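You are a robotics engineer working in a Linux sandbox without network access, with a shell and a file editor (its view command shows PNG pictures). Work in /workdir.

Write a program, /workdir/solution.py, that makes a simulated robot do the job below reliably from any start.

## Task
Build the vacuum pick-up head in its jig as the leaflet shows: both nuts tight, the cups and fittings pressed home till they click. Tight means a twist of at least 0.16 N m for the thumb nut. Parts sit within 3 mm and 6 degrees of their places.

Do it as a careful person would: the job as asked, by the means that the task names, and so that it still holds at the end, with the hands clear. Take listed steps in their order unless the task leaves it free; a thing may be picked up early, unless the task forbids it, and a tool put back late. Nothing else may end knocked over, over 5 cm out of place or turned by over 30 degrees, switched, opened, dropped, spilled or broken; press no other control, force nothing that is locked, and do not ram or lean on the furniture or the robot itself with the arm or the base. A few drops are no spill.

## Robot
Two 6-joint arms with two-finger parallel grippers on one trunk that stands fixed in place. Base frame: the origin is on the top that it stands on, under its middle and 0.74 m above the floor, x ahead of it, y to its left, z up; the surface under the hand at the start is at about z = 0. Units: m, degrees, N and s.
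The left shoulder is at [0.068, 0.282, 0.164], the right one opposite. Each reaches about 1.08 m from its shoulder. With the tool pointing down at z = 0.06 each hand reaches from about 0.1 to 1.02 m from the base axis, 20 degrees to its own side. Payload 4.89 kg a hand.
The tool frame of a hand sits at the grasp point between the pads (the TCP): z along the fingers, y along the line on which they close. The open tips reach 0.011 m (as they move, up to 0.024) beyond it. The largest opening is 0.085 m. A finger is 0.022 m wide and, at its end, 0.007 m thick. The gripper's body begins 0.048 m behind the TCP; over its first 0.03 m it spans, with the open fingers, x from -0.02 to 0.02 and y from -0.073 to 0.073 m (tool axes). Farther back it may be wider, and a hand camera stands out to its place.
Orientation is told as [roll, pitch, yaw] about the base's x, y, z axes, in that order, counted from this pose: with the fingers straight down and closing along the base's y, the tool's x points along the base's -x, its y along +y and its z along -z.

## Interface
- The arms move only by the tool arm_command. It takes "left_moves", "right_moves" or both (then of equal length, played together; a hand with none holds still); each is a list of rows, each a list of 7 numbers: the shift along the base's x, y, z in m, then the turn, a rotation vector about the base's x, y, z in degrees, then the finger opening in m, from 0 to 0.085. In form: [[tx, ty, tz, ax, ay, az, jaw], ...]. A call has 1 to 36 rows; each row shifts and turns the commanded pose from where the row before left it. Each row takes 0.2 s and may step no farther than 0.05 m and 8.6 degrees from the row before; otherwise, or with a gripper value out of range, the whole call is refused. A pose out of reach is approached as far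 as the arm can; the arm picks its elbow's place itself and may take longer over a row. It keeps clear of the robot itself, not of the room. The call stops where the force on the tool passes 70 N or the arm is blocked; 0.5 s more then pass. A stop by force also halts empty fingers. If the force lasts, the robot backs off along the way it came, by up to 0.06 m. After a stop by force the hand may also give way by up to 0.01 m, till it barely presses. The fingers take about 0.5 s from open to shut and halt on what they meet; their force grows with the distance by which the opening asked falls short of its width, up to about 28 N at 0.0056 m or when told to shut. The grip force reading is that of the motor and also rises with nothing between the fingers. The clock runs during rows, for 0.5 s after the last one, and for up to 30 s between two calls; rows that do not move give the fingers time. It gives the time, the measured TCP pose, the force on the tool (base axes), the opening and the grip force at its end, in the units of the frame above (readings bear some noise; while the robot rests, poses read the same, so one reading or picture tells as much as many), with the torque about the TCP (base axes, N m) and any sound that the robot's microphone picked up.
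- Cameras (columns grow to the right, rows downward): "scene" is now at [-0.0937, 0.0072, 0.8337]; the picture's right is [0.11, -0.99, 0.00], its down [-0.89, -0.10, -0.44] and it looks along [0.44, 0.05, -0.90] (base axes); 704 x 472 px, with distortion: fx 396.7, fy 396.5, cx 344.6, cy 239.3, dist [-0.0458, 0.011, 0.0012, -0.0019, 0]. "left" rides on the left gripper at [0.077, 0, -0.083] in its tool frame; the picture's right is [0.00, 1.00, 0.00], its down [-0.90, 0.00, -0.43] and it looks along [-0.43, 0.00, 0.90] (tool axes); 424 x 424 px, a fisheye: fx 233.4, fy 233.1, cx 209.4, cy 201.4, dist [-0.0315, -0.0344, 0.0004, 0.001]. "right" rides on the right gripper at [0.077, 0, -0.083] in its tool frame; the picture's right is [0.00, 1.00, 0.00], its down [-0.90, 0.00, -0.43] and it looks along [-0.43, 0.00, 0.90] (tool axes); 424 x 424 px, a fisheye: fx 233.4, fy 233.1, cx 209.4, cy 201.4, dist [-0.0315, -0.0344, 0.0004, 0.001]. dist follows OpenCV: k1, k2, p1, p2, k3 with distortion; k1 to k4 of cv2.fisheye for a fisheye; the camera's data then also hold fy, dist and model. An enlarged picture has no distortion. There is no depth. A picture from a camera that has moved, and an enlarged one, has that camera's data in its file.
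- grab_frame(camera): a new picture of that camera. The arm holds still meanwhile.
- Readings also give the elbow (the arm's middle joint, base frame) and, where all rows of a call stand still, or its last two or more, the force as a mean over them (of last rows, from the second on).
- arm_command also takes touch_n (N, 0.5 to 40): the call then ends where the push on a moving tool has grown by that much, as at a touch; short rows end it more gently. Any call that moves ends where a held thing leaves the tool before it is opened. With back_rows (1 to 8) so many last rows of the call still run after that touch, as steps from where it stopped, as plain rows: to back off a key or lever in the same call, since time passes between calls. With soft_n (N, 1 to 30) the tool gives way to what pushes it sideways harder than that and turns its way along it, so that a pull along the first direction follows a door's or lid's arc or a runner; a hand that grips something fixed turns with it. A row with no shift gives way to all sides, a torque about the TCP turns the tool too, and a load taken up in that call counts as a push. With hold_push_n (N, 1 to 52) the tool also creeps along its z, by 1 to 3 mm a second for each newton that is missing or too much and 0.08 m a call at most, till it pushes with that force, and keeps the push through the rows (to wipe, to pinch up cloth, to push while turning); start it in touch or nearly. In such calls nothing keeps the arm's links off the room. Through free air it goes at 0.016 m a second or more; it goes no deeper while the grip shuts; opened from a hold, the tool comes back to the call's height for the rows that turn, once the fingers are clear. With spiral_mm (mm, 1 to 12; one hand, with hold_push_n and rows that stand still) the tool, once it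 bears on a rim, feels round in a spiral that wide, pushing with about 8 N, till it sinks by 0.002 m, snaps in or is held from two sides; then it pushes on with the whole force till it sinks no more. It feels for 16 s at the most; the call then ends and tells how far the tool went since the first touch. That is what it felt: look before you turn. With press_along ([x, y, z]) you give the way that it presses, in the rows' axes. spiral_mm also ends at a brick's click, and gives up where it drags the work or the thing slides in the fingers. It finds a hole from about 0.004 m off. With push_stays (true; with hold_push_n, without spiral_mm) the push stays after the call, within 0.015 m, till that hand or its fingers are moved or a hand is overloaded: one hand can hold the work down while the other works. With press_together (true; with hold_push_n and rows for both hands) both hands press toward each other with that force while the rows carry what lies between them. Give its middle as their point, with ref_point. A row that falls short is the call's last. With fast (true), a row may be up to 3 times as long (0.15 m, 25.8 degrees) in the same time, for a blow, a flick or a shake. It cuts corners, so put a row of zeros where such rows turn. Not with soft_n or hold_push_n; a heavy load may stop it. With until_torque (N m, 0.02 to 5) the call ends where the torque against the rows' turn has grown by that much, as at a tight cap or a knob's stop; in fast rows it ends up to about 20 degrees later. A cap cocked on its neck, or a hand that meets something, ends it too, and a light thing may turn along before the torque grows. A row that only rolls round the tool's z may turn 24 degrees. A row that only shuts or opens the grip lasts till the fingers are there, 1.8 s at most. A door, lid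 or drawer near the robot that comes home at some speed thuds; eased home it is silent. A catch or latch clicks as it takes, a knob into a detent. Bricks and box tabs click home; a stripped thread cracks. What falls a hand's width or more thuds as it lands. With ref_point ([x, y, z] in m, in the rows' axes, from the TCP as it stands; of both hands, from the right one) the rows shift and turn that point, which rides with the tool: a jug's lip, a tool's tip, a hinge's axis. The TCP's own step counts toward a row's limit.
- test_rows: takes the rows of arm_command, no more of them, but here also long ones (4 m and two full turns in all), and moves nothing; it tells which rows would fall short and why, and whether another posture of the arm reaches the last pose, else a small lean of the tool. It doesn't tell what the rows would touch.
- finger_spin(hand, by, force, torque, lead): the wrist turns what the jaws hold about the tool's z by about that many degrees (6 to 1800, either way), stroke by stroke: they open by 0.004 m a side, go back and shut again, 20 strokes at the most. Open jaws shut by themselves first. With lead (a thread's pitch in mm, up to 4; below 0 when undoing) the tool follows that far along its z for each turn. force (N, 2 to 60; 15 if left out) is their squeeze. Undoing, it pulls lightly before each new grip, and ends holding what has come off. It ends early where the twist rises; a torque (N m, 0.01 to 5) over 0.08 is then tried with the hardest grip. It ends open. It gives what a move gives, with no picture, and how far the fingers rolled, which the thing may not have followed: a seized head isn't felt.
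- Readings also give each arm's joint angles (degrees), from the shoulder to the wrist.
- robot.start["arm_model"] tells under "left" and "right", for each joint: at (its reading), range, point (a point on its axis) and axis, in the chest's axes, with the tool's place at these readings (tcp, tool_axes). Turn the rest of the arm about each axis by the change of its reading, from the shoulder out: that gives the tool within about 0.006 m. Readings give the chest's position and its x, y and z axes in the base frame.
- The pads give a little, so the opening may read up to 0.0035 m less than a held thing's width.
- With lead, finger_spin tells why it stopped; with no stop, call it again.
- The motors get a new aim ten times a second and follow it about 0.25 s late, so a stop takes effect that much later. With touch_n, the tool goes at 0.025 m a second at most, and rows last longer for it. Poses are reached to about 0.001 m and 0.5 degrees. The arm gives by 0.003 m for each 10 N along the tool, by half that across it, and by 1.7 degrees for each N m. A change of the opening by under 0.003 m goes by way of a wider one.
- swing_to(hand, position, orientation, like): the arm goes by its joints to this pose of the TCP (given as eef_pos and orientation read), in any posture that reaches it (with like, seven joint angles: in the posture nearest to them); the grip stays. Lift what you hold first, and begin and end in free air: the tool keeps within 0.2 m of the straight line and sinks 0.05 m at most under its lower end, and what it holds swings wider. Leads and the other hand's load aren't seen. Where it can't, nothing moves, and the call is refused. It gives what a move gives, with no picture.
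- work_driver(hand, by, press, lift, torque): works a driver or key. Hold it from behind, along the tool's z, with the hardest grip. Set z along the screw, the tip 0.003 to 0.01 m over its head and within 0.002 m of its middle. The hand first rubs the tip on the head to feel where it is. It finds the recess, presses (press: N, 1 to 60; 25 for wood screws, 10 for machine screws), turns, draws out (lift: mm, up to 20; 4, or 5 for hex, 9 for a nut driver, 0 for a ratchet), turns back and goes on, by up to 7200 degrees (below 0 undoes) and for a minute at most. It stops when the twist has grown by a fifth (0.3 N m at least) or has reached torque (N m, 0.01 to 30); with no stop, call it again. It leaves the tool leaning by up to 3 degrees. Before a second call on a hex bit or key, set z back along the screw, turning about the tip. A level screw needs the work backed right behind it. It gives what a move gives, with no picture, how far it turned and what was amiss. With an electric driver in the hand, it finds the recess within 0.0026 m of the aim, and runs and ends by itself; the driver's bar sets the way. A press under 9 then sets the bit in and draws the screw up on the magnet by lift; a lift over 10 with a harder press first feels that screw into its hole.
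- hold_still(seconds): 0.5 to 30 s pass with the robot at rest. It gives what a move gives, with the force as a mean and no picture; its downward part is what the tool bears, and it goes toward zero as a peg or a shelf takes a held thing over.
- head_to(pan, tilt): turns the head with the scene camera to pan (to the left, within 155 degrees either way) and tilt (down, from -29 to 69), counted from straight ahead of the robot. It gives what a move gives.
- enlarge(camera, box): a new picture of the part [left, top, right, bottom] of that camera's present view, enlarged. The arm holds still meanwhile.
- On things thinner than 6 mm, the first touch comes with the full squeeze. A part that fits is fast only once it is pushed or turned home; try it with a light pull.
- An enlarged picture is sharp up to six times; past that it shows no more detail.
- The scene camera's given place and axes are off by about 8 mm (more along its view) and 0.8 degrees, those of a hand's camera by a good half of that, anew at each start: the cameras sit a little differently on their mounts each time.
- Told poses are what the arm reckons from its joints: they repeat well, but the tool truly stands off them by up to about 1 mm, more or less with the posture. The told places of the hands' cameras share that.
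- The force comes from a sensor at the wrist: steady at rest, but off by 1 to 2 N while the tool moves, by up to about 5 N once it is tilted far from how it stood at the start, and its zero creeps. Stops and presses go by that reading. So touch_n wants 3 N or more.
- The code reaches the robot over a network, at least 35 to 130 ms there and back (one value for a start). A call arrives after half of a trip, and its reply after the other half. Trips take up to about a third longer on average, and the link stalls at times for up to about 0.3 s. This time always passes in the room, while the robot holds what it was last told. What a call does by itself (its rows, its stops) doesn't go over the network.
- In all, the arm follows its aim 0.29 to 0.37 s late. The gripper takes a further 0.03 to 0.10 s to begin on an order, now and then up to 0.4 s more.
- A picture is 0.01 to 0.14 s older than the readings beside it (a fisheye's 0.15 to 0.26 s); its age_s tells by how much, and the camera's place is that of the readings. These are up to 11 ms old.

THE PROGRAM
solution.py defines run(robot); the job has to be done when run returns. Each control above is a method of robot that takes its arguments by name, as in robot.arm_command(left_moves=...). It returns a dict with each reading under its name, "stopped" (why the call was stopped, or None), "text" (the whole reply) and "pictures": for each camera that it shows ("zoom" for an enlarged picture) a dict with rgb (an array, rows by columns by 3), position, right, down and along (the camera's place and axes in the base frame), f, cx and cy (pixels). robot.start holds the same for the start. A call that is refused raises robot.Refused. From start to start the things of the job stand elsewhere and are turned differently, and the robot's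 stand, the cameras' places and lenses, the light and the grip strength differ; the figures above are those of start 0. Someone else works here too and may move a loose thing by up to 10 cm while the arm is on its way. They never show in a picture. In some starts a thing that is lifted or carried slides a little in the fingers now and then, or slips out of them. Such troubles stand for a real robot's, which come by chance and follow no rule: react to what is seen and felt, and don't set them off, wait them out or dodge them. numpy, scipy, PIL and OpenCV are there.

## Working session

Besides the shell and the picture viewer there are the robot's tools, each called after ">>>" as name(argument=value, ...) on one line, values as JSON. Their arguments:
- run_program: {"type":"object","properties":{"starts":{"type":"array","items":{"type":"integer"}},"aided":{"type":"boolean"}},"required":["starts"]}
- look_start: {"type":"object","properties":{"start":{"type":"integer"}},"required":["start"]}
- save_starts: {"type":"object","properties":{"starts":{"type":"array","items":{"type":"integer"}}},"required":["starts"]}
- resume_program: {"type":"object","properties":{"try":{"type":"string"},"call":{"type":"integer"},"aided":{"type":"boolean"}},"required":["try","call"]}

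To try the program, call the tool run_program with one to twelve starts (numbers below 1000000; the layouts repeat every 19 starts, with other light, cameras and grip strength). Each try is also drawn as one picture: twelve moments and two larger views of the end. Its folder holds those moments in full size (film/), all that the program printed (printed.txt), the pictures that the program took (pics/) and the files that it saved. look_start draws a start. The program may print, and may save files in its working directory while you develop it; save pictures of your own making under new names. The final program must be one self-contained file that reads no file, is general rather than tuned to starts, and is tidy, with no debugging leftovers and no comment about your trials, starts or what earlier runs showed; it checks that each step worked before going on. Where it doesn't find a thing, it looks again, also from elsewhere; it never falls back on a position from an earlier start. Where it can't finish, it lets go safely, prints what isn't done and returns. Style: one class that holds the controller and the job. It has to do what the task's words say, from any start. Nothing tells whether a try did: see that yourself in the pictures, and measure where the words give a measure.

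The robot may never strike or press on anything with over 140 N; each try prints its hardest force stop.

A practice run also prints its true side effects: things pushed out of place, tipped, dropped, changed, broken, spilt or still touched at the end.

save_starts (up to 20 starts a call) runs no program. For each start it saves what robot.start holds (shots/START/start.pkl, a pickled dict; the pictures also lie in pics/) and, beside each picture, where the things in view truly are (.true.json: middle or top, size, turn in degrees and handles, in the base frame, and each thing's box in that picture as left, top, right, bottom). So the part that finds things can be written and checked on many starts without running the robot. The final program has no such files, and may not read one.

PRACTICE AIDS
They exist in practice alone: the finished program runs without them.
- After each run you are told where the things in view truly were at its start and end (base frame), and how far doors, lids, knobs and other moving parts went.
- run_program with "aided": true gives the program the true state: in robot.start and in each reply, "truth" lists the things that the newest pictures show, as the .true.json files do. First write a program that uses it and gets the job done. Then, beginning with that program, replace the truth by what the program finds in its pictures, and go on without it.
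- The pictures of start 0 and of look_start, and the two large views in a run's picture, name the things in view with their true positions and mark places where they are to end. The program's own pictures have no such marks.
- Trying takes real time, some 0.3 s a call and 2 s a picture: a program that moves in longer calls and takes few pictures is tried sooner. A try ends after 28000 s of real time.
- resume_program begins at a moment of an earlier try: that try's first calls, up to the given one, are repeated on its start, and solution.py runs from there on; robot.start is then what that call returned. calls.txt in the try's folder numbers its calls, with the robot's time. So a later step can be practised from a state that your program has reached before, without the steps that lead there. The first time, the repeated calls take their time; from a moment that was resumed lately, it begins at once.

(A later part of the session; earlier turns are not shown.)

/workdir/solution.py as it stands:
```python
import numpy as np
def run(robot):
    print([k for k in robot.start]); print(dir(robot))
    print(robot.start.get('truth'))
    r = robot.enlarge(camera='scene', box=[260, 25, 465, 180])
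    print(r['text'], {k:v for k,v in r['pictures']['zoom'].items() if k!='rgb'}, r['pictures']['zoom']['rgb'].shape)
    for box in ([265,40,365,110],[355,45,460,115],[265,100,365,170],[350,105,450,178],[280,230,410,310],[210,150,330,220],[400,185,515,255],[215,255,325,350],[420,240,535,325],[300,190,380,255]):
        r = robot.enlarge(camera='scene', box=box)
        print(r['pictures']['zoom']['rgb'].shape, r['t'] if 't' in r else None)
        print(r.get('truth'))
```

View /workdir/runs/002_start0/film.png

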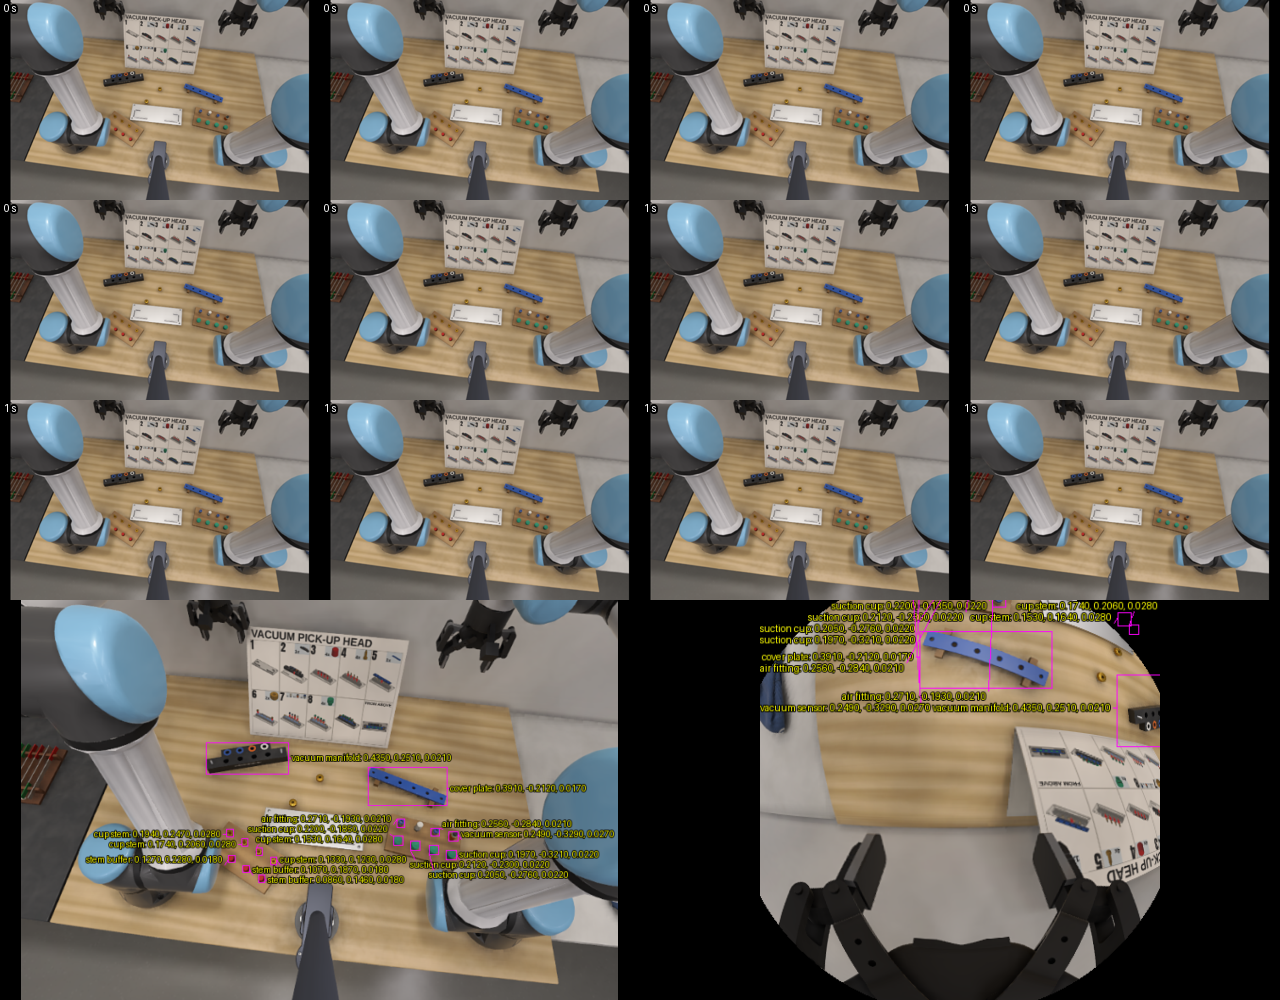

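View /workdir/runs/002_start0/pics/001_zoom.png

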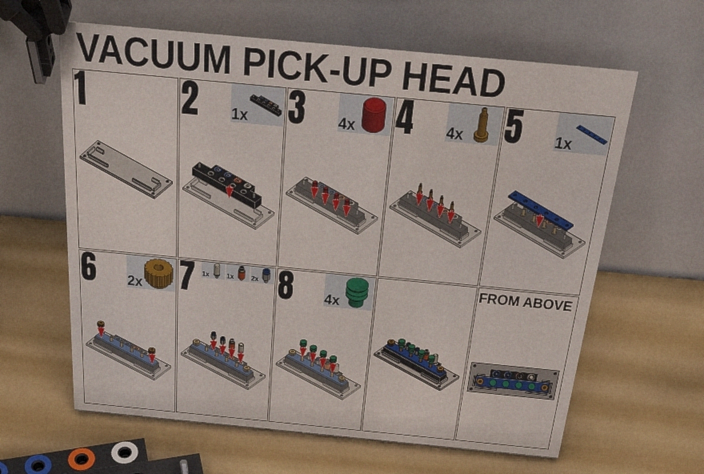

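View /workdir/runs/002_start0/pics/002_zoom.png

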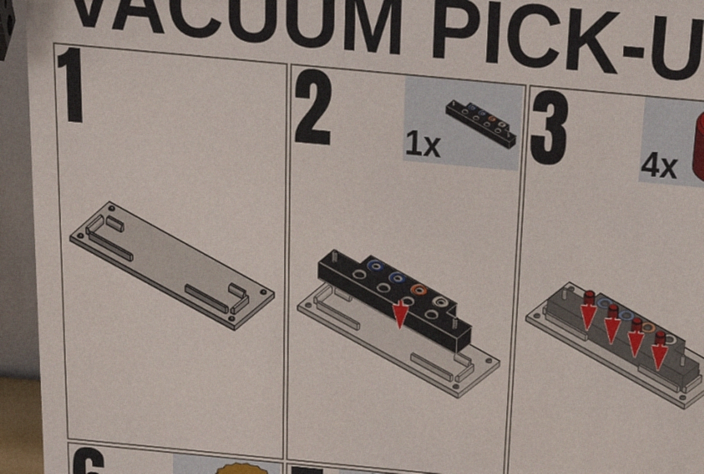

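View /workdir/runs/002_start0/pics/003_zoom.png

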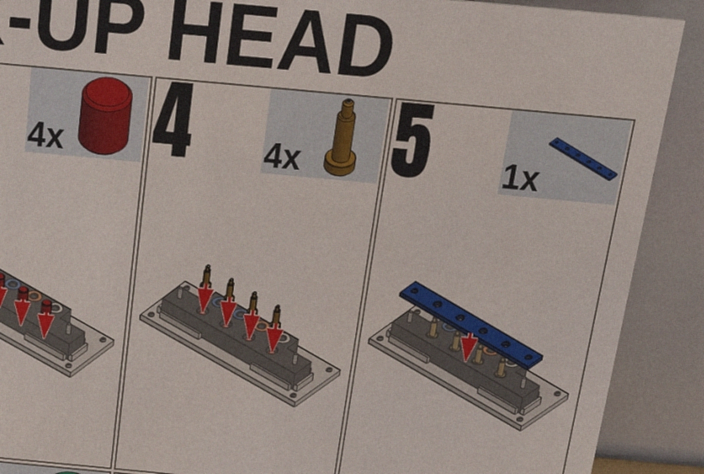

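View /workdir/runs/002_start0/pics/004_zoom.png

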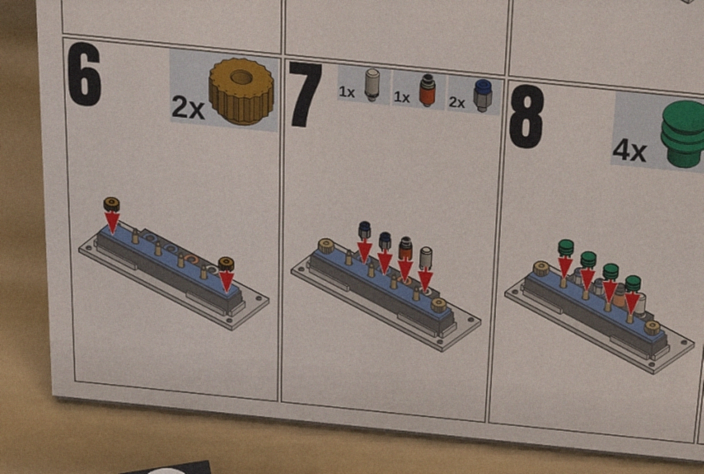

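View /workdir/runs/002_start0/pics/005_zoom.png

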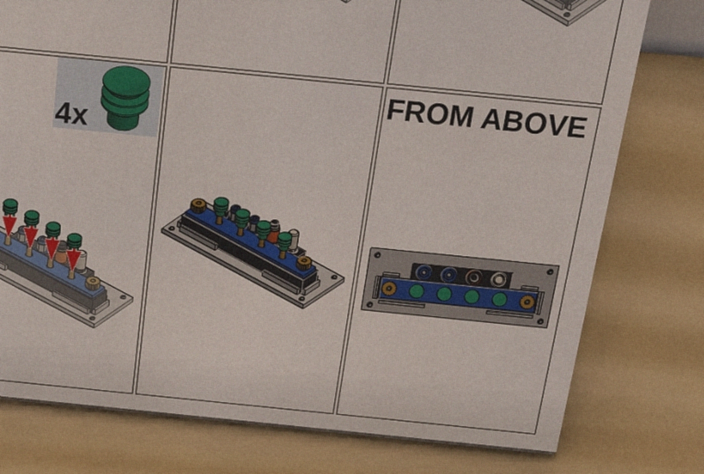

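View /workdir/runs/002_start0/pics/006_zoom.png

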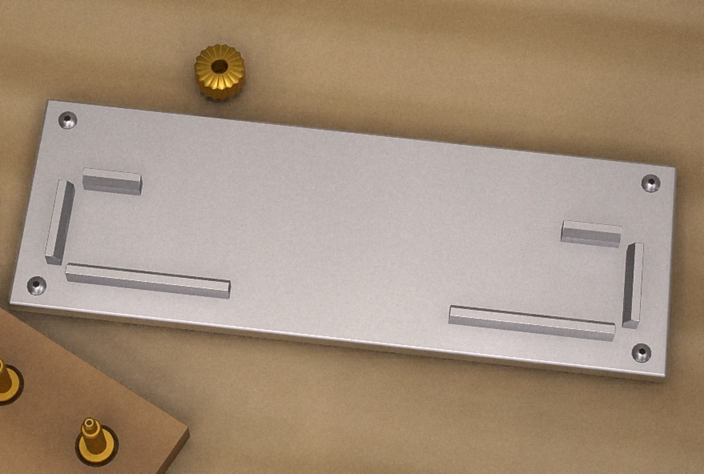

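View /workdir/runs/002_start0/pics/007_zoom.png

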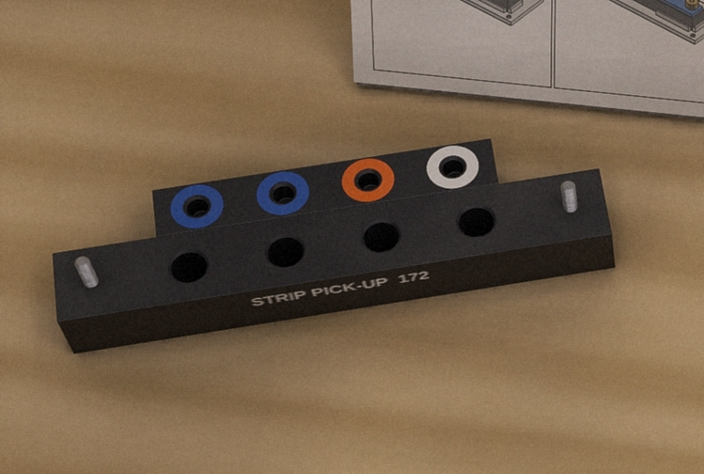

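View /workdir/runs/002_start0/pics/008_zoom.png

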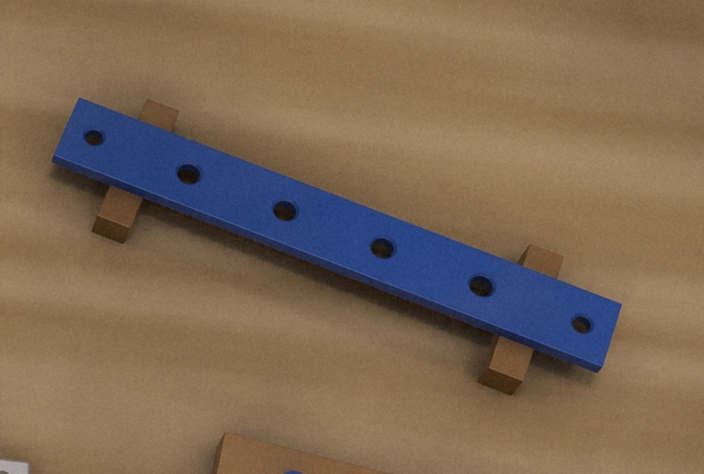

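View /workdir/runs/002_start0/pics/009_zoom.png

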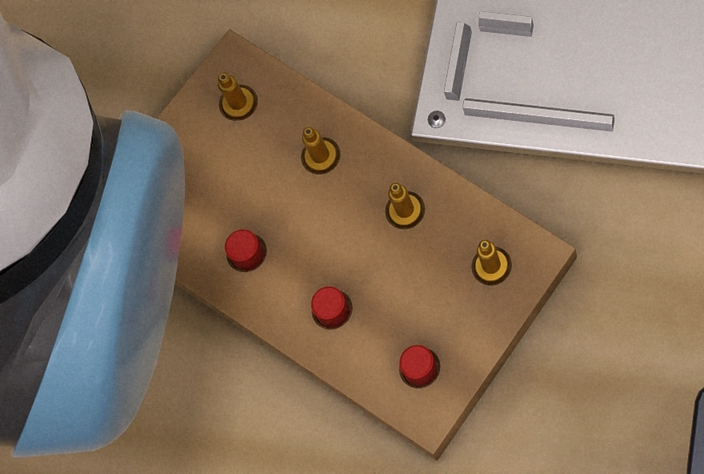

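View /workdir/runs/002_start0/pics/010_zoom.png

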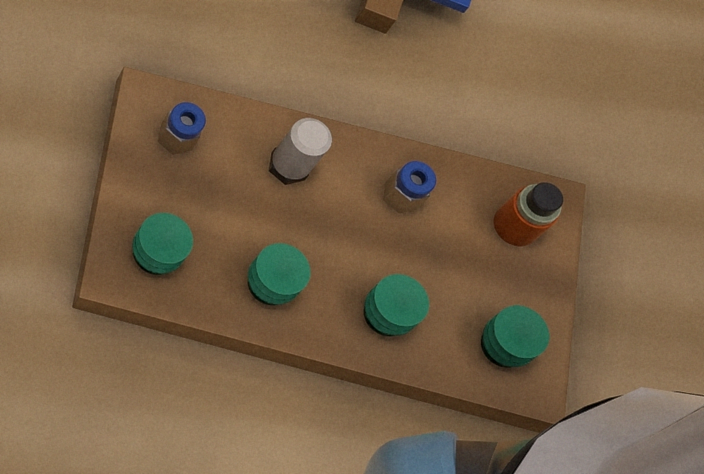

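View /workdir/runs/002_start0/pics/011_zoom.png

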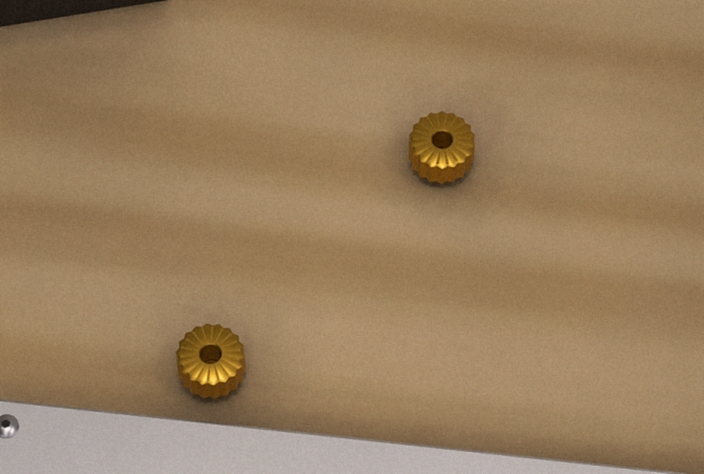

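View /workdir/pics/m0.png

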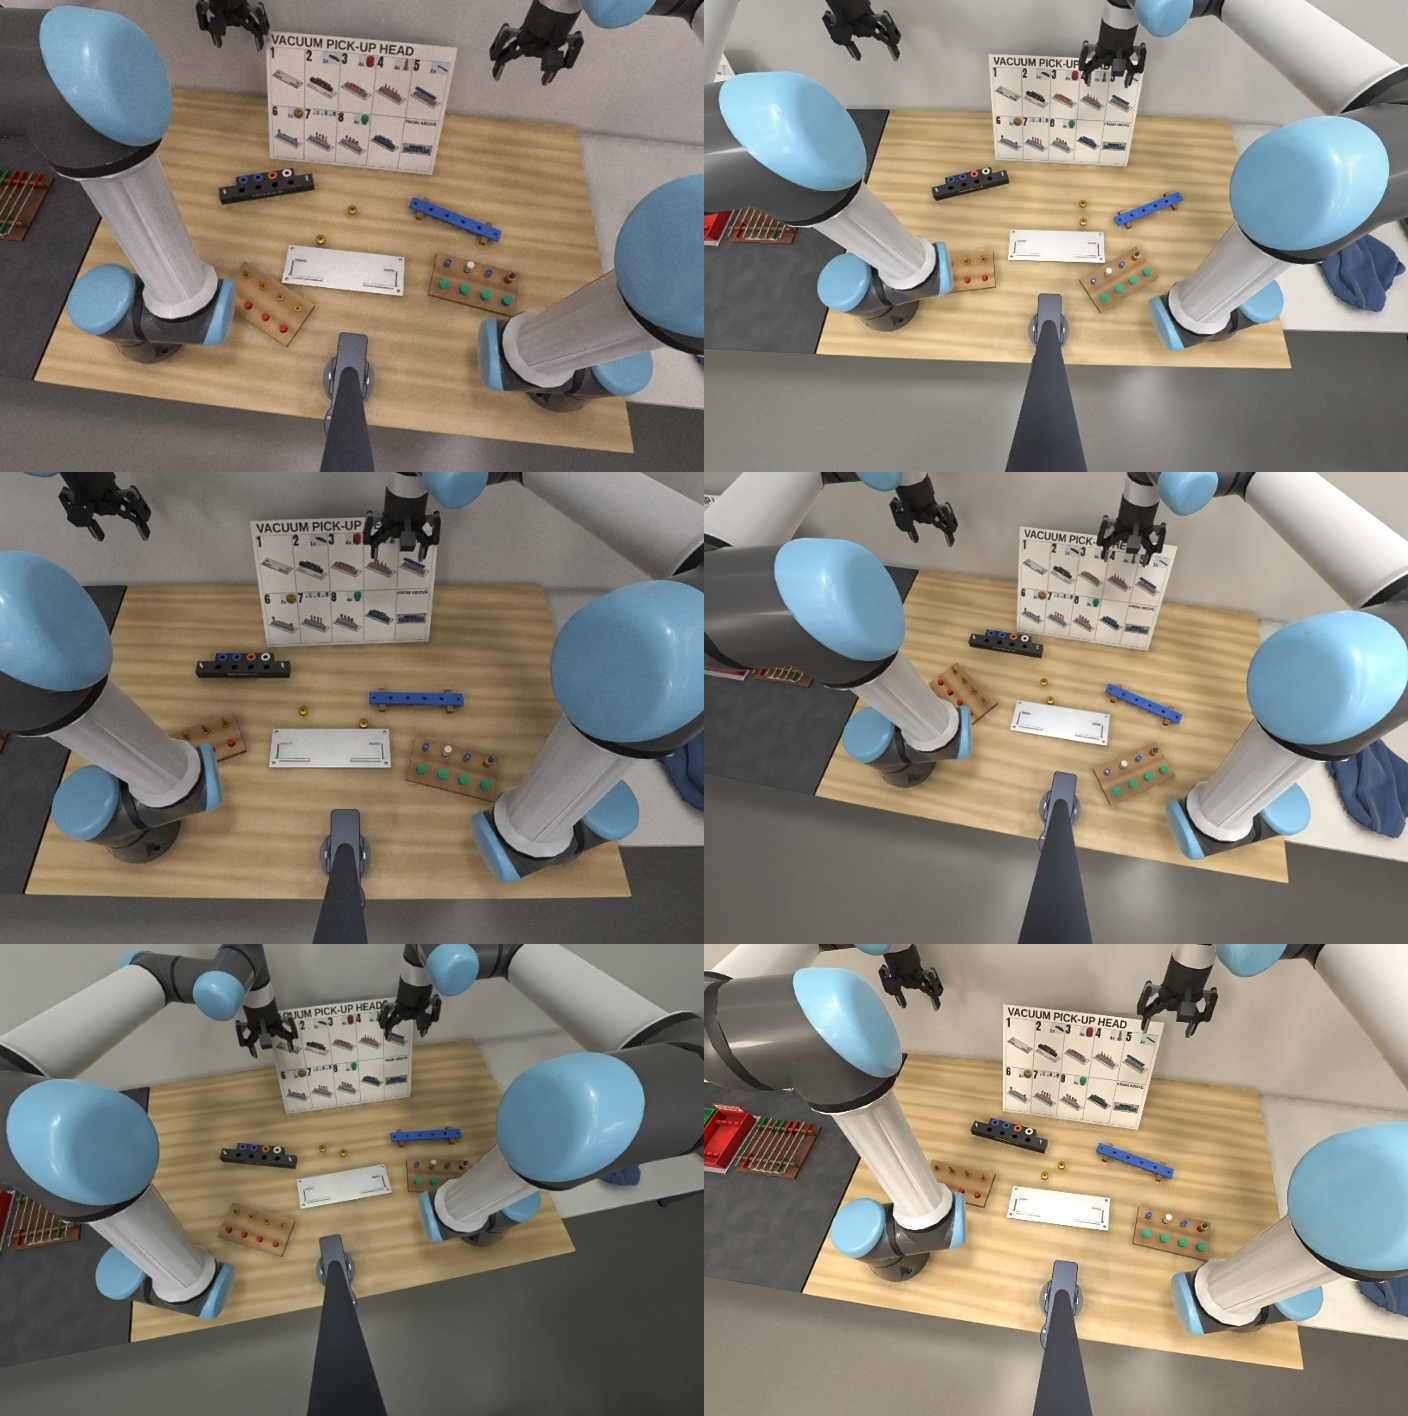

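View /workdir/pics/m6.png

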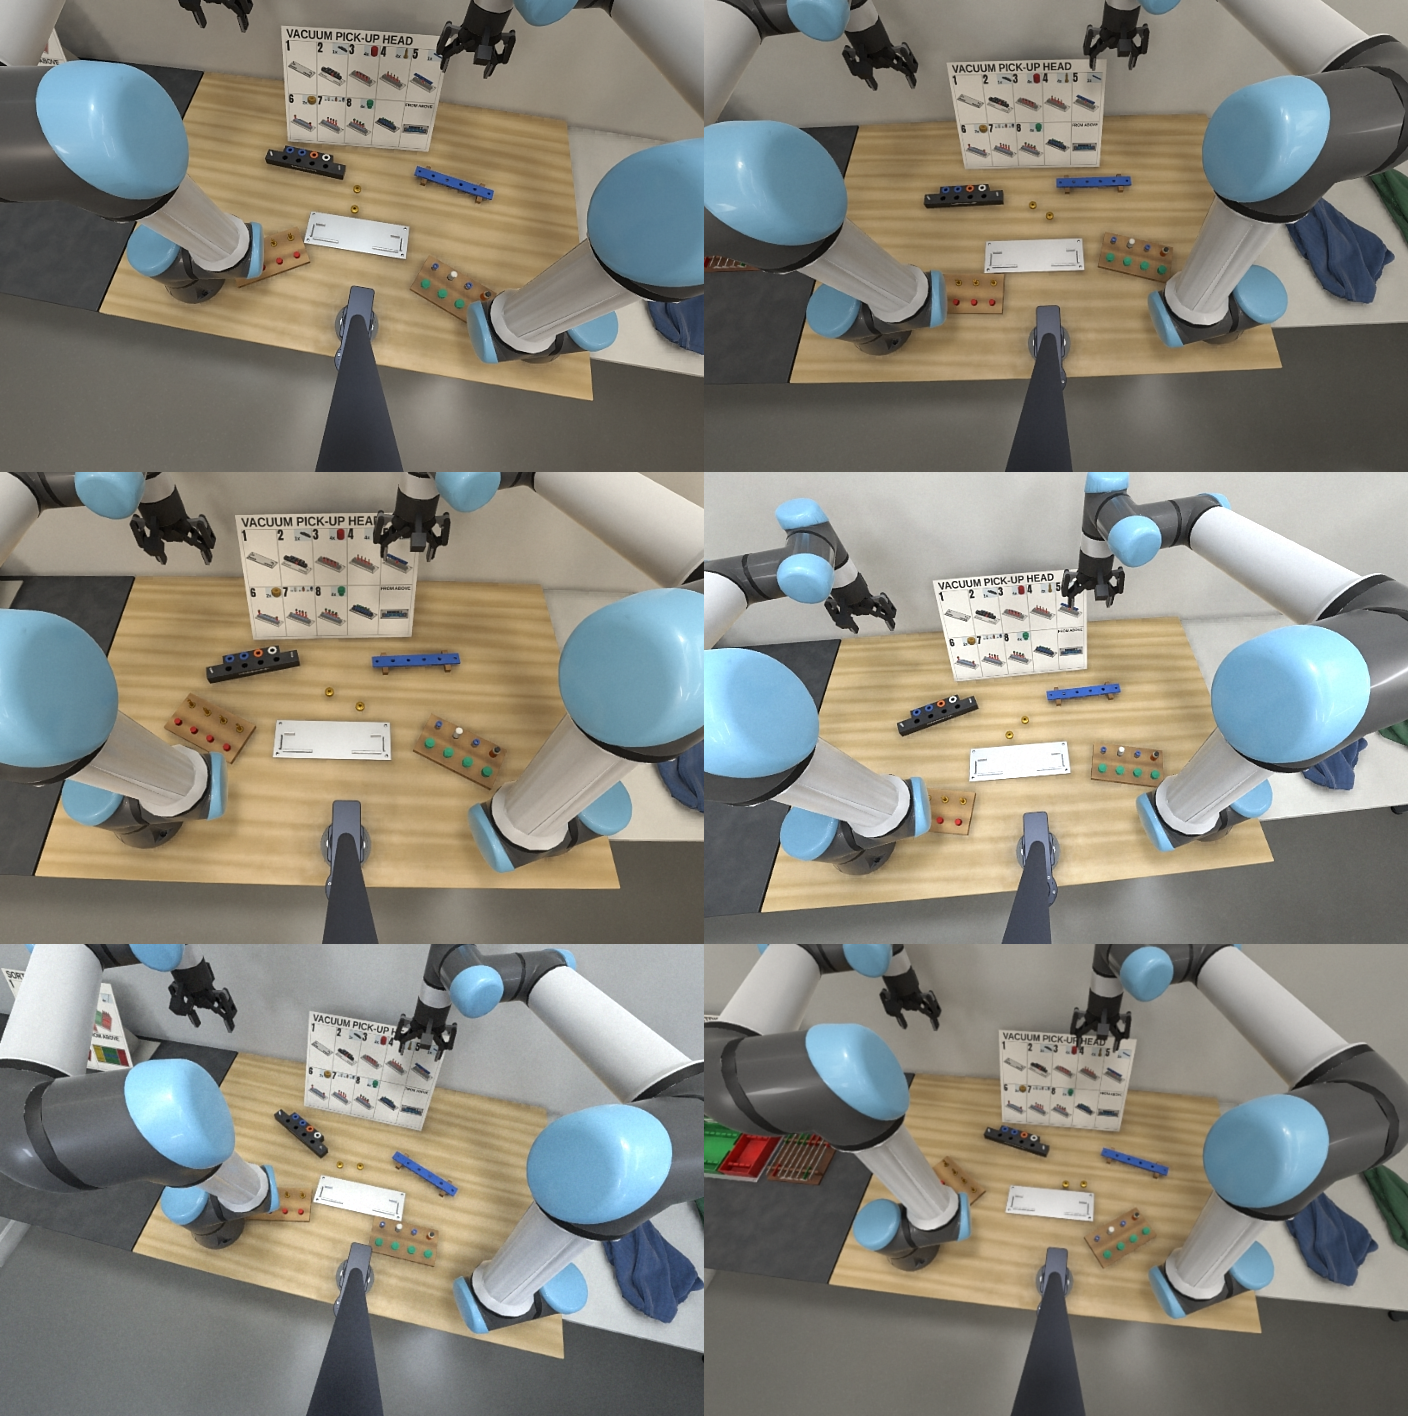

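View /workdir/pics/m12.png

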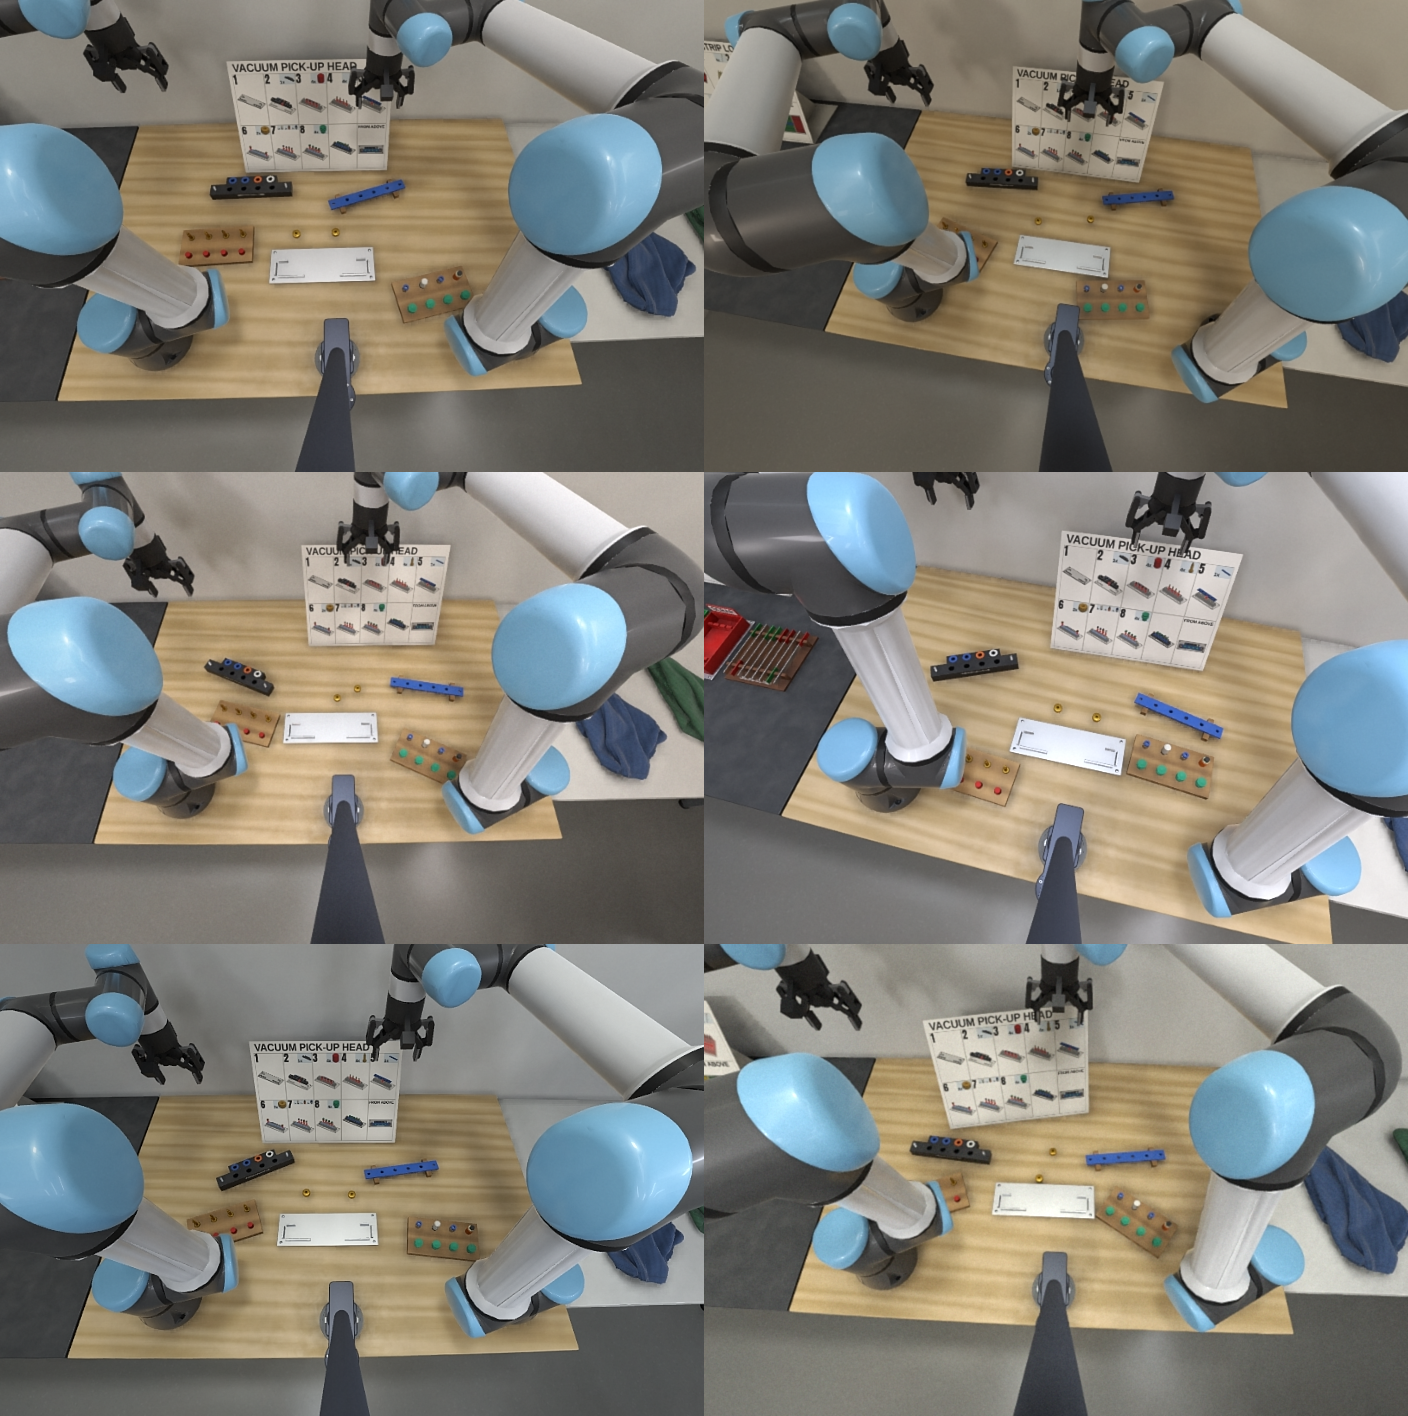

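```bash
cd /workdir; python3 - <<'EOF'
import json, pickle, collections
for i in range(19):
    d=pickle.load(open(f'shots/{i}/start.pkl','rb'))
    t=json.load(open(f'shots/{i}/pics/000_scene.true.json'))['things']
    g=collections.defaultdict(list)
    for x in t: g[x['name']].append(x)
    s=f"{i} L{d['left_eef_pos']} R{d['right_eef_pos']} chest{d['chest position']} head{d['head pan, tilt']} f{d['pictures']['scene']['f']} cam{d['pictures']['scene']['position']}\n   "
    for n,v in g.items():
        import numpy as np
        c=np.mean([x['centre'] for x in v],0)
        s+=f"{n.split()[-1]}x{len(v)} {c[0]:.3f},{c[1]:.3f},{c[2]:.3f} y{v[0]['yaw']:.0f}; "
    print(s)
    if i==0: 
        for n,v in g.items(): print(n,v[0]['size'])
    else:
        sz={n:v[0]['size'] for n,v in g.items()}
        print('   ',sz.get('vacuum manifold'),sz.get('cover plate'), d['pictures']['left']['f'], d['pictures']['left']['model'], d['pictures']['left']['rgb'].shape, d['arm_model']['left']['point'][0], d['arm_model']['right']['point'][0])
EOF
```

```text
0 L[0.6536, 0.3207, 0.2424] R[0.5413, -0.2648, 0.3185] chest[-0.0001, 0.0001, 0.164] head[6.2, 63.9] f396.7 cam[-0.0937  0.0072  0.8337]
   manifoldx1 0.435,0.251,0.021 y-72; platex1 0.391,-0.212,0.017 y-108; stemx4 0.164,0.185,0.028 y-116; bufferx3 0.107,0.187,0.018 y-116; cupx4 0.209,-0.253,0.022 y-99; fittingx2 0.264,-0.238,0.021 y-99; sensorx1 0.249,-0.329,0.027 y-99; 
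vacuum manifold [0.23, 0.058, 0.041]
cover plate [0.224, 0.03, 0.006]
cup stem [0.014, 0.014, 0.035]
stem buffer [0.014, 0.014, 0.016]
suction cup [0.021, 0.021, 0.023]
air fitting [0.016, 0.016, 0.029]
vacuum sensor [0.018, 0.018, 0.041]
1 L[0.5718, 0.4246, 0.3392] R[0.547, -0.1242, 0.297] chest[-0.0, 0.0, 0.1639] head[1.4, 65.5] f316.7 cam[-0.0955  0.0016  0.832 ]
   manifoldx1 0.436,0.253,0.021 y-72; platex1 0.359,-0.286,0.017 y-65; stemx4 0.173,0.252,0.028 y-81; bufferx2 0.129,0.198,0.018 y-81; cupx4 0.122,-0.199,0.022 y-58; fittingx2 0.154,-0.152,0.021 y-58; sensorx1 0.203,-0.230,0.027 y-58; silencerx1 0.154,-0.152,0.027 y-58; 
    [0.23, 0.058, 0.041] [0.224, 0.03, 0.006] 233.4 fisheye (424, 424, 3) [0.06, 0.42, 0.0] [0.06, -0.42, 0.0]
2 L[0.5655, 0.4436, 0.3161] R[0.5508, -0.1071, 0.272] chest[0.0, 0.0001, 0.1641] head[0.7, 63.6] f396.0 cam[-0.0929  0.0009  0.8342]
   manifoldx1 0.453,0.254,0.021 y-90; platex1 0.357,-0.166,0.017 y-91; bufferx4 0.215,0.321,0.018 y-68; stemx4 0.264,0.341,0.028 y-68; cupx4 0.162,-0.229,0.022 y-105; fittingx2 0.218,-0.221,0.021 y-105; 
    [0.23, 0.058, 0.041] [0.224, 0.03, 0.006] 233.4 fisheye (424, 424, 3) [0.06, 0.42, 0.0] [0.06, -0.42, 0.0]
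3 L[0.5516, 0.4171, 0.2942] R[0.5572, -0.0612, 0.2989] chest[-0.0001, -0.0001, 0.1639] head[9.4, 66.0] f318.2 cam[-0.0971  0.0104  0.8313]
   manifoldx1 0.470,0.241,0.021 y-91; platex1 0.330,-0.188,0.017 y-107; bufferx4 0.255,0.345,0.018 y-126; stemx4 0.296,0.314,0.028 y-126; cupx4 0.106,-0.191,0.022 y-58; fittingx2 0.137,-0.143,0.021 y-58; 
    [0.23, 0.058, 0.041] [0.224, 0.03, 0.006] 233.4 fisheye (424, 424, 3) [0.06, 0.42, 0.0] [0.06, -0.42, 0.0]
4 L[0.5574, 0.0635, 0.2382] R[0.5135, -0.2823, 0.2719] chest[-0.0001, 0.0, 0.164] head[-10.6, 67.4] f304.5 cam[-0.0994 -0.0113  0.8298]
   manifoldx1 0.382,0.169,0.021 y-107; platex1 0.352,-0.349,0.017 y-97; bufferx4 0.132,0.209,0.018 y-117; stemx4 0.178,0.185,0.028 y-117; cupx4 0.188,-0.344,0.022 y-103; fittingx2 0.244,-0.333,0.021 y-103; 
    [0.23, 0.058, 0.041] [0.224, 0.03, 0.006] 233.4 fisheye (424, 424, 3) [0.06, 0.42, 0.0] [0.06, -0.42, 0.0]
5 L[0.6518, 0.4638, 0.27] R[0.5399, -0.1526, 0.3489] chest[-0.0, 0.0001, 0.164] head[8.6, 63.9] f330.0 cam[-0.0942  0.0099  0.8337]
   manifoldx1 0.447,0.208,0.021 y-100; platex1 0.404,-0.160,0.017 y-105; bufferx4 0.243,0.327,0.018 y-96; stemx4 0.295,0.322,0.028 y-96; cupx4 0.179,-0.262,0.022 y-96; fittingx2 0.234,-0.245,0.021 y-96; 
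    [0.23, 0.058, 0.041] [0.224, 0.03, 0.006] 233.4 fisheye (424, 424, 3) [0.06, 0.42, 0.0] [0.06, -0.42, 0.0]
6 L[0.5293, 0.3829, 0.3466] R[0.5415, -0.147, 0.2988] chest[-0.0, 0.0, 0.164] head[9.7, 67.0] f336.4 cam[-0.0986  0.0105  0.8302]
   manifoldx1 0.436,0.213,0.021 y-94; platex1 0.434,-0.209,0.017 y-101; stemx4 0.159,0.263,0.028 y-59; bufferx3 0.126,0.216,0.018 y-59; cupx3 0.109,-0.194,0.022 y-113; fittingx2 0.158,-0.214,0.021 y-113; sensorx1 0.122,-0.299,0.027 y-113; silencerx1 0.157,-0.214,0.027 y-113; 
    [0.23, 0.058, 0.041] [0.224, 0.03, 0.006] 233.4 fisheye (424, 424, 3) [0.06, 0.42, 0.0] [0.06, -0.42, 0.0]
7 L[0.5663, 0.3499, 0.3041] R[0.6178, -0.1765, 0.2953] chest[0.0001, -0.0001, 0.1639] head[-1.9, 65.6] f327.5 cam[-0.0957 -0.0021  0.8319]
   manifoldx1 0.430,0.239,0.021 y-89; platex1 0.462,-0.146,0.017 y-90; bufferx3 0.108,0.189,0.018 y-92; stemx3 0.160,0.187,0.028 y-92; cupx4 0.196,-0.234,0.022 y-107; fittingx2 0.252,-0.227,0.021 y-107; sensorx1 0.226,-0.315,0.027 y-107; silencerx1 0.252,-0.227,0.027 y-107; 
    [0.23, 0.058, 0.041] [0.224, 0.03, 0.006] 233.4 fisheye (424, 424, 3) [0.06, 0.42, 0.0] [0.06, -0.42, 0.0]
8 L[0.5217, 0.3405, 0.2736] R[0.5492, -0.1154, 0.2674] chest[0.0, 0.0001, 0.1642] head[0.6, 64.3] f384.0 cam[-9.400e-02  8.000e-04  8.333e-01]
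   manifoldx1 0.438,0.244,0.021 y-75; platex1 0.453,-0.171,0.017 y-86; bufferx4 0.237,0.336,0.018 y-116; stemx4 0.284,0.313,0.028 y-116; cupx4 0.192,-0.247,0.022 y-118; fittingx2 0.248,-0.251,0.021 y-118; 
    [0.23, 0.058, 0.041] [0.224, 0.03, 0.006] 233.4 fisheye (424, 424, 3) [0.06, 0.42, 0.0] [0.06, -0.42, 0.0]
9 L[0.5358, 0.3755, 0.2402] R[0.5332, -0.176, 0.2731] chest[-0.0001, -0.0001, 0.164] head[-4.7, 60.7] f321.8 cam[-0.0893 -0.0058  0.8376]
   manifoldx1 0.405,0.267,0.021 y-71; platex1 0.436,-0.169,0.017 y-88; bufferx2 0.089,0.213,0.018 y-100; stemx2 0.140,0.204,0.028 y-100; cupx4 0.173,-0.249,0.022 y-103; fittingx2 0.228,-0.238,0.021 y-103; sensorx1 0.208,-0.328,0.027 y-103; silencerx1 0.228,-0.238,0.027 y-103; nutx2 0.337,0.036,0.008 y-98; 
    [0.23, 0.058, 0.041] [0.224, 0.03, 0.006] 233.4 fisheye (424, 424, 3) [0.06, 0.42, 0.0] [0.06, -0.42, 0.0]
10 L[0.473, 0.4794, 0.3431] R[0.5593, -0.0438, 0.2868] chest[-0.0001, -0.0001, 0.1642] head[12.5, 65.0] f293.3 cam[-0.0964  0.0142  0.8325]
   manifoldx1 0.425,0.270,0.021 y-121; platex1 0.358,-0.146,0.017 y-114; bufferx4 0.134,0.262,0.018 y-79; stemx4 0.184,0.272,0.028 y-79; cupx4 0.107,-0.114,0.022 y-91; fittingx2 0.160,-0.092,0.021 y-91; 
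    [0.23, 0.058, 0.041] [0.224, 0.03, 0.006] 233.4 fisheye (424, 424, 3) [0.06, 0.42, 0.0] [0.06, -0.42, 0.0]
11 L[0.6068, 0.4454, 0.3208] R[0.5588, -0.0536, 0.3293] chest[0.0001, 0.0002, 0.164] head[5.2, 65.1] f291.0 cam[-0.0904  0.0064  0.8225]
   manifoldx1 0.456,0.171,0.021 y-104; platex1 0.408,-0.228,0.017 y-104; bufferx4 0.248,0.366,0.018 y-126; stemx4 0.290,0.336,0.028 y-126; cupx4 0.128,-0.197,0.022 y-55; fittingx2 0.158,-0.148,0.021 y-55; 
    [0.23, 0.058, 0.041] [0.224, 0.03, 0.006] 233.4 fisheye (424, 424, 3) [0.06, 0.42, 0.0] [0.06, -0.42, 0.0]
12 L[0.5463, 0.4139, 0.316] R[0.549, -0.1135, 0.2484] chest[0.0002, -0.0001, 0.1641] head[-2.1, 64.3] f343.0 cam[-0.094  -0.0023  0.8332]
   manifoldx1 0.478,0.236,0.021 y-89; platex1 0.442,-0.093,0.017 y-73; bufferx4 0.270,0.313,0.018 y-87; stemx4 0.322,0.315,0.028 y-87; cupx4 0.124,-0.248,0.022 y-78; fittingx2 0.170,-0.215,0.021 y-78; 
    [0.23, 0.058, 0.041] [0.224, 0.03, 0.006] 233.4 fisheye (424, 424, 3) [0.06, 0.42, 0.0] [0.06, -0.42, 0.0]
13 L[0.4754, 0.4616, 0.2984] R[0.4745, 0.0152, 0.298] chest[0.0002, 0.0, 0.164] head[8.7, 64.9] f314.9 cam[-0.0938  0.0102  0.8287]
   manifoldx1 0.470,0.262,0.021 y-85; platex1 0.461,-0.172,0.017 y-76; bufferx4 0.202,0.343,0.018 y-107; stemx4 0.252,0.328,0.028 y-107; cupx4 0.102,-0.119,0.022 y-81; fittingx2 0.150,-0.088,0.021 y-81; 
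    [0.23, 0.058, 0.041] [0.224, 0.03, 0.006] 233.4 fisheye (424, 424, 3) [0.06, 0.42, 0.0] [0.06, -0.42, 0.0]
14 L[0.5151, 0.4382, 0.2581] R[0.5577, -0.0618, 0.3109] chest[-0.0003, -0.0001, 0.164] head[-0.4, 65.0] f306.0 cam[-9.480e-02 -4.000e-04  8.325e-01]
   manifoldx1 0.415,0.318,0.021 y-114; platex1 0.364,-0.258,0.017 y-100; bufferx4 0.226,0.296,0.018 y-105; stemx4 0.277,0.282,0.028 y-105; cupx4 0.119,-0.226,0.022 y-116; fittingx2 0.176,-0.229,0.021 y-116; 
    [0.23, 0.058, 0.041] [0.224, 0.03, 0.006] 233.4 fisheye (424, 424, 3) [0.06, 0.42, 0.0] [0.06, -0.42, 0.0]
15 L[0.6627, 0.4158, 0.2986] R[0.5569, -0.0682, 0.3454] chest[-0.0, 0.0001, 0.1641] head[12.7, 63.2] f365.1 cam[-0.094   0.0149  0.8346]
   manifoldx1 0.408,0.326,0.021 y-67; platex1 0.372,-0.218,0.017 y-104; stemx4 0.146,0.232,0.028 y-94; bufferx2 0.090,0.190,0.018 y-94; cupx4 0.213,-0.209,0.022 y-96; fittingx2 0.267,-0.192,0.021 y-96; sensorx1 0.258,-0.283,0.027 y-96; silencerx1 0.267,-0.192,0.027 y-96; 
    [0.23, 0.058, 0.041] [0.224, 0.03, 0.006] 233.4 fisheye (424, 424, 3) [0.06, 0.42, 0.0] [0.06, -0.42, 0.0]
16 L[0.5308, 0.3948, 0.2699] R[0.5449, -0.1343, 0.3254] chest[0.0, -0.0001, 0.164] head[-1.0, 60.4] f321.2 cam[-0.0887 -0.0013  0.8379]
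   manifoldx1 0.433,0.255,0.021 y-65; platex1 0.418,-0.183,0.017 y-82; bufferx4 0.222,0.308,0.018 y-71; stemx4 0.271,0.325,0.028 y-71; cupx4 0.178,-0.272,0.022 y-97; fittingx2 0.232,-0.256,0.021 y-97; 
    [0.23, 0.058, 0.041] [0.224, 0.03, 0.006] 233.4 fisheye (424, 424, 3) [0.06, 0.42, 0.0] [0.06, -0.42, 0.0]
17 L[0.4967, 0.4954, 0.3408] R[0.561, 0.0109, 0.31] chest[0.0, 0.0001, 0.1641] head[1.8, 65.6] f336.5 cam[-0.0957  0.0021  0.8318]
   manifoldx1 0.381,0.306,0.021 y-96; platex1 0.371,-0.188,0.017 y-83; bufferx4 0.200,0.330,0.018 y-69; stemx4 0.249,0.347,0.028 y-69; cupx4 0.165,-0.194,0.022 y-124; fittingx2 0.221,-0.204,0.021 y-124; 
    [0.23, 0.058, 0.041] [0.224, 0.03, 0.006] 233.4 fisheye (424, 424, 3) [0.06, 0.42, 0.0] [0.06, -0.42, 0.0]
18 L[0.471, 0.4689, 0.3245] R[0.551, -0.106, 0.2779] chest[-0.0001, 0.0, 0.164] head[2.0, 66.0] f371.8 cam[-0.0963  0.0023  0.8314]
   manifoldx1 0.390,0.328,0.021 y-97; platex1 0.396,-0.228,0.017 y-67; bufferx4 0.199,0.318,0.018 y-82; stemx4 0.251,0.325,0.028 y-82; cupx4 0.142,-0.222,0.022 y-113; fittingx2 0.199,-0.222,0.021 y-113; 
    [0.23, 0.058, 0.041] [0.224, 0.03, 0.006] 233.4 fisheye (424, 424, 3) [0.06, 0.42, 0.0] [0.06, -0.42, 0.0]
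```

```bash
cd /workdir; mkdir -p dev; cat > dev/base.py <<'EOF'
import numpy as np, time, os, pickle
from scipy.spatial.transform import Rotation as Rot
R0 = np.diag([-1.0, 1.0, -1.0])
def yawR(yaw): return Rot.from_euler('z', yaw, degrees=True).as_matrix() @ R0
class B:
    def __init__(s, robot):
        s.r = robot; s.last = robot.start
        s.jaw = {h: min(0.085, robot.start[h+'_grip_width']) for h in ('left','right')}
    def pose(s, h):
        return np.array(s.last[h+'_eef_pos']), Rot.from_euler('xyz', s.last[h+'_orientation'], degrees=True).as_matrix() @ R0
    def rows(s, h, p, R, jaw=None, step=0.04, dang=8.0):
        p0, Rc = s.pose(h)
        d = np.array(p) - p0
        rv = Rot.from_matrix(R @ Rc.T).as_rotvec(degrees=True)
        n = max(1, int(np.ceil(np.linalg.norm(d)/step)), int(np.ceil(np.linalg.norm(rv)/dang)))
        if jaw is not None: s.jaw[h] = jaw
        return [[*(d/n), *(rv/n), s.jaw[h]] for _ in range(n)]
    def cmd(s, h, rows, **kw):
        t=time.time()
        rows=[[float(v) for v in r] for r in rows]
        s.last = s.r.arm_command(**{h+'_moves': rows}, **kw)
        if s.last['stopped']: print('STOP', s.last['stopped'])
        return s.last
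    def go(s, h, p, yaw, jaw=None, step=0.04, **kw):
        R = yawR(yaw) if np.isscalar(yaw) else yaw
        rows = s.rows(h, p, R, jaw, step)
        while rows:
            s.cmd(h, rows[:36], **kw); rows = rows[36:]
        return s.last
    def show(s, h, tag=''):
        L=s.last
        print(tag, 't', L['t'], L[h+'_eef_pos'], L[h+'_orientation'], 'F', L[h+'_ft_force'], 'M', L[h+'_moment'], 'w', L[h+'_grip_width'], L[h+'_grip_force'], 'q', L[h+'_joint angles'])
EOF
cat > dev/e1.py <<'EOF'
def run(robot):
    b=B(robot)
    print(os.getcwd(), os.listdir('.'), os.path.exists('/workdir/dev/base.py'))
    t=time.time()
    r=b.go('left',[0.42,0.30,0.25],0); print(time.time()-t, r['text'], list(r.keys()), list(r['pictures'].keys()))
    t=time.time()
    r=b.go('left',[0.40,0.25,0.12],0); print(time.time()-t); b.show('left')
    t=time.time()
    r=robot.hold_still(seconds=0.5); b.last=r; print(time.time()-t); b.show('left')
    t=time.time()
    r=robot.grab_frame(camera='left'); print(time.time()-t, r['text'], list(r.keys()))
    print({k:v for k,v in r['pictures']['left'].items() if k!='rgb'})
    t=time.time()
    r=robot.enlarge(camera='left', box=[140,130,280,270]); print(time.time()-t, r['text'])
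    print({k:v for k,v in r['pictures']['zoom'].items() if k!='rgb'}, r['pictures']['zoom']['rgb'].shape)
    r=robot.enlarge(camera='left', box=[40,60,380,260])
    print({k:v for k,v in r['pictures']['zoom'].items() if k!='rgb'}, r['pictures']['zoom']['rgb'].shape)
    t=time.time()
    r=robot.test_rows(left_moves=[[-0.05,0,-0.05,0,0,0,0.085]]+[[-0.02,0,0,0,0,0,0.085]]*15); print(time.time()-t, r)
    r=robot.test_rows(left_moves=[[-0.05,0,-0.05,0,0,0,0.085]]); print(time.time()-t, r)
    r=robot.test_rows(right_moves=[[-0.3,0,-0.05,0,0,0,0.085],[-0.1,0.5,-0.15,0,0,0,0.085]]); print(time.time()-t, r)
    for yaw in (45,90,-45,-90):
        t=time.time()
        b.go('left',[0.42,0.25,0.12],yaw); b.show('left',time.time()-t)
        r=robot.grab_frame(camera='left')
        r=robot.enlarge(camera='left', box=[100,100,320,320])
EOF
cat dev/base.py dev/e1.py > solution.py
```

```text
(no output)
```

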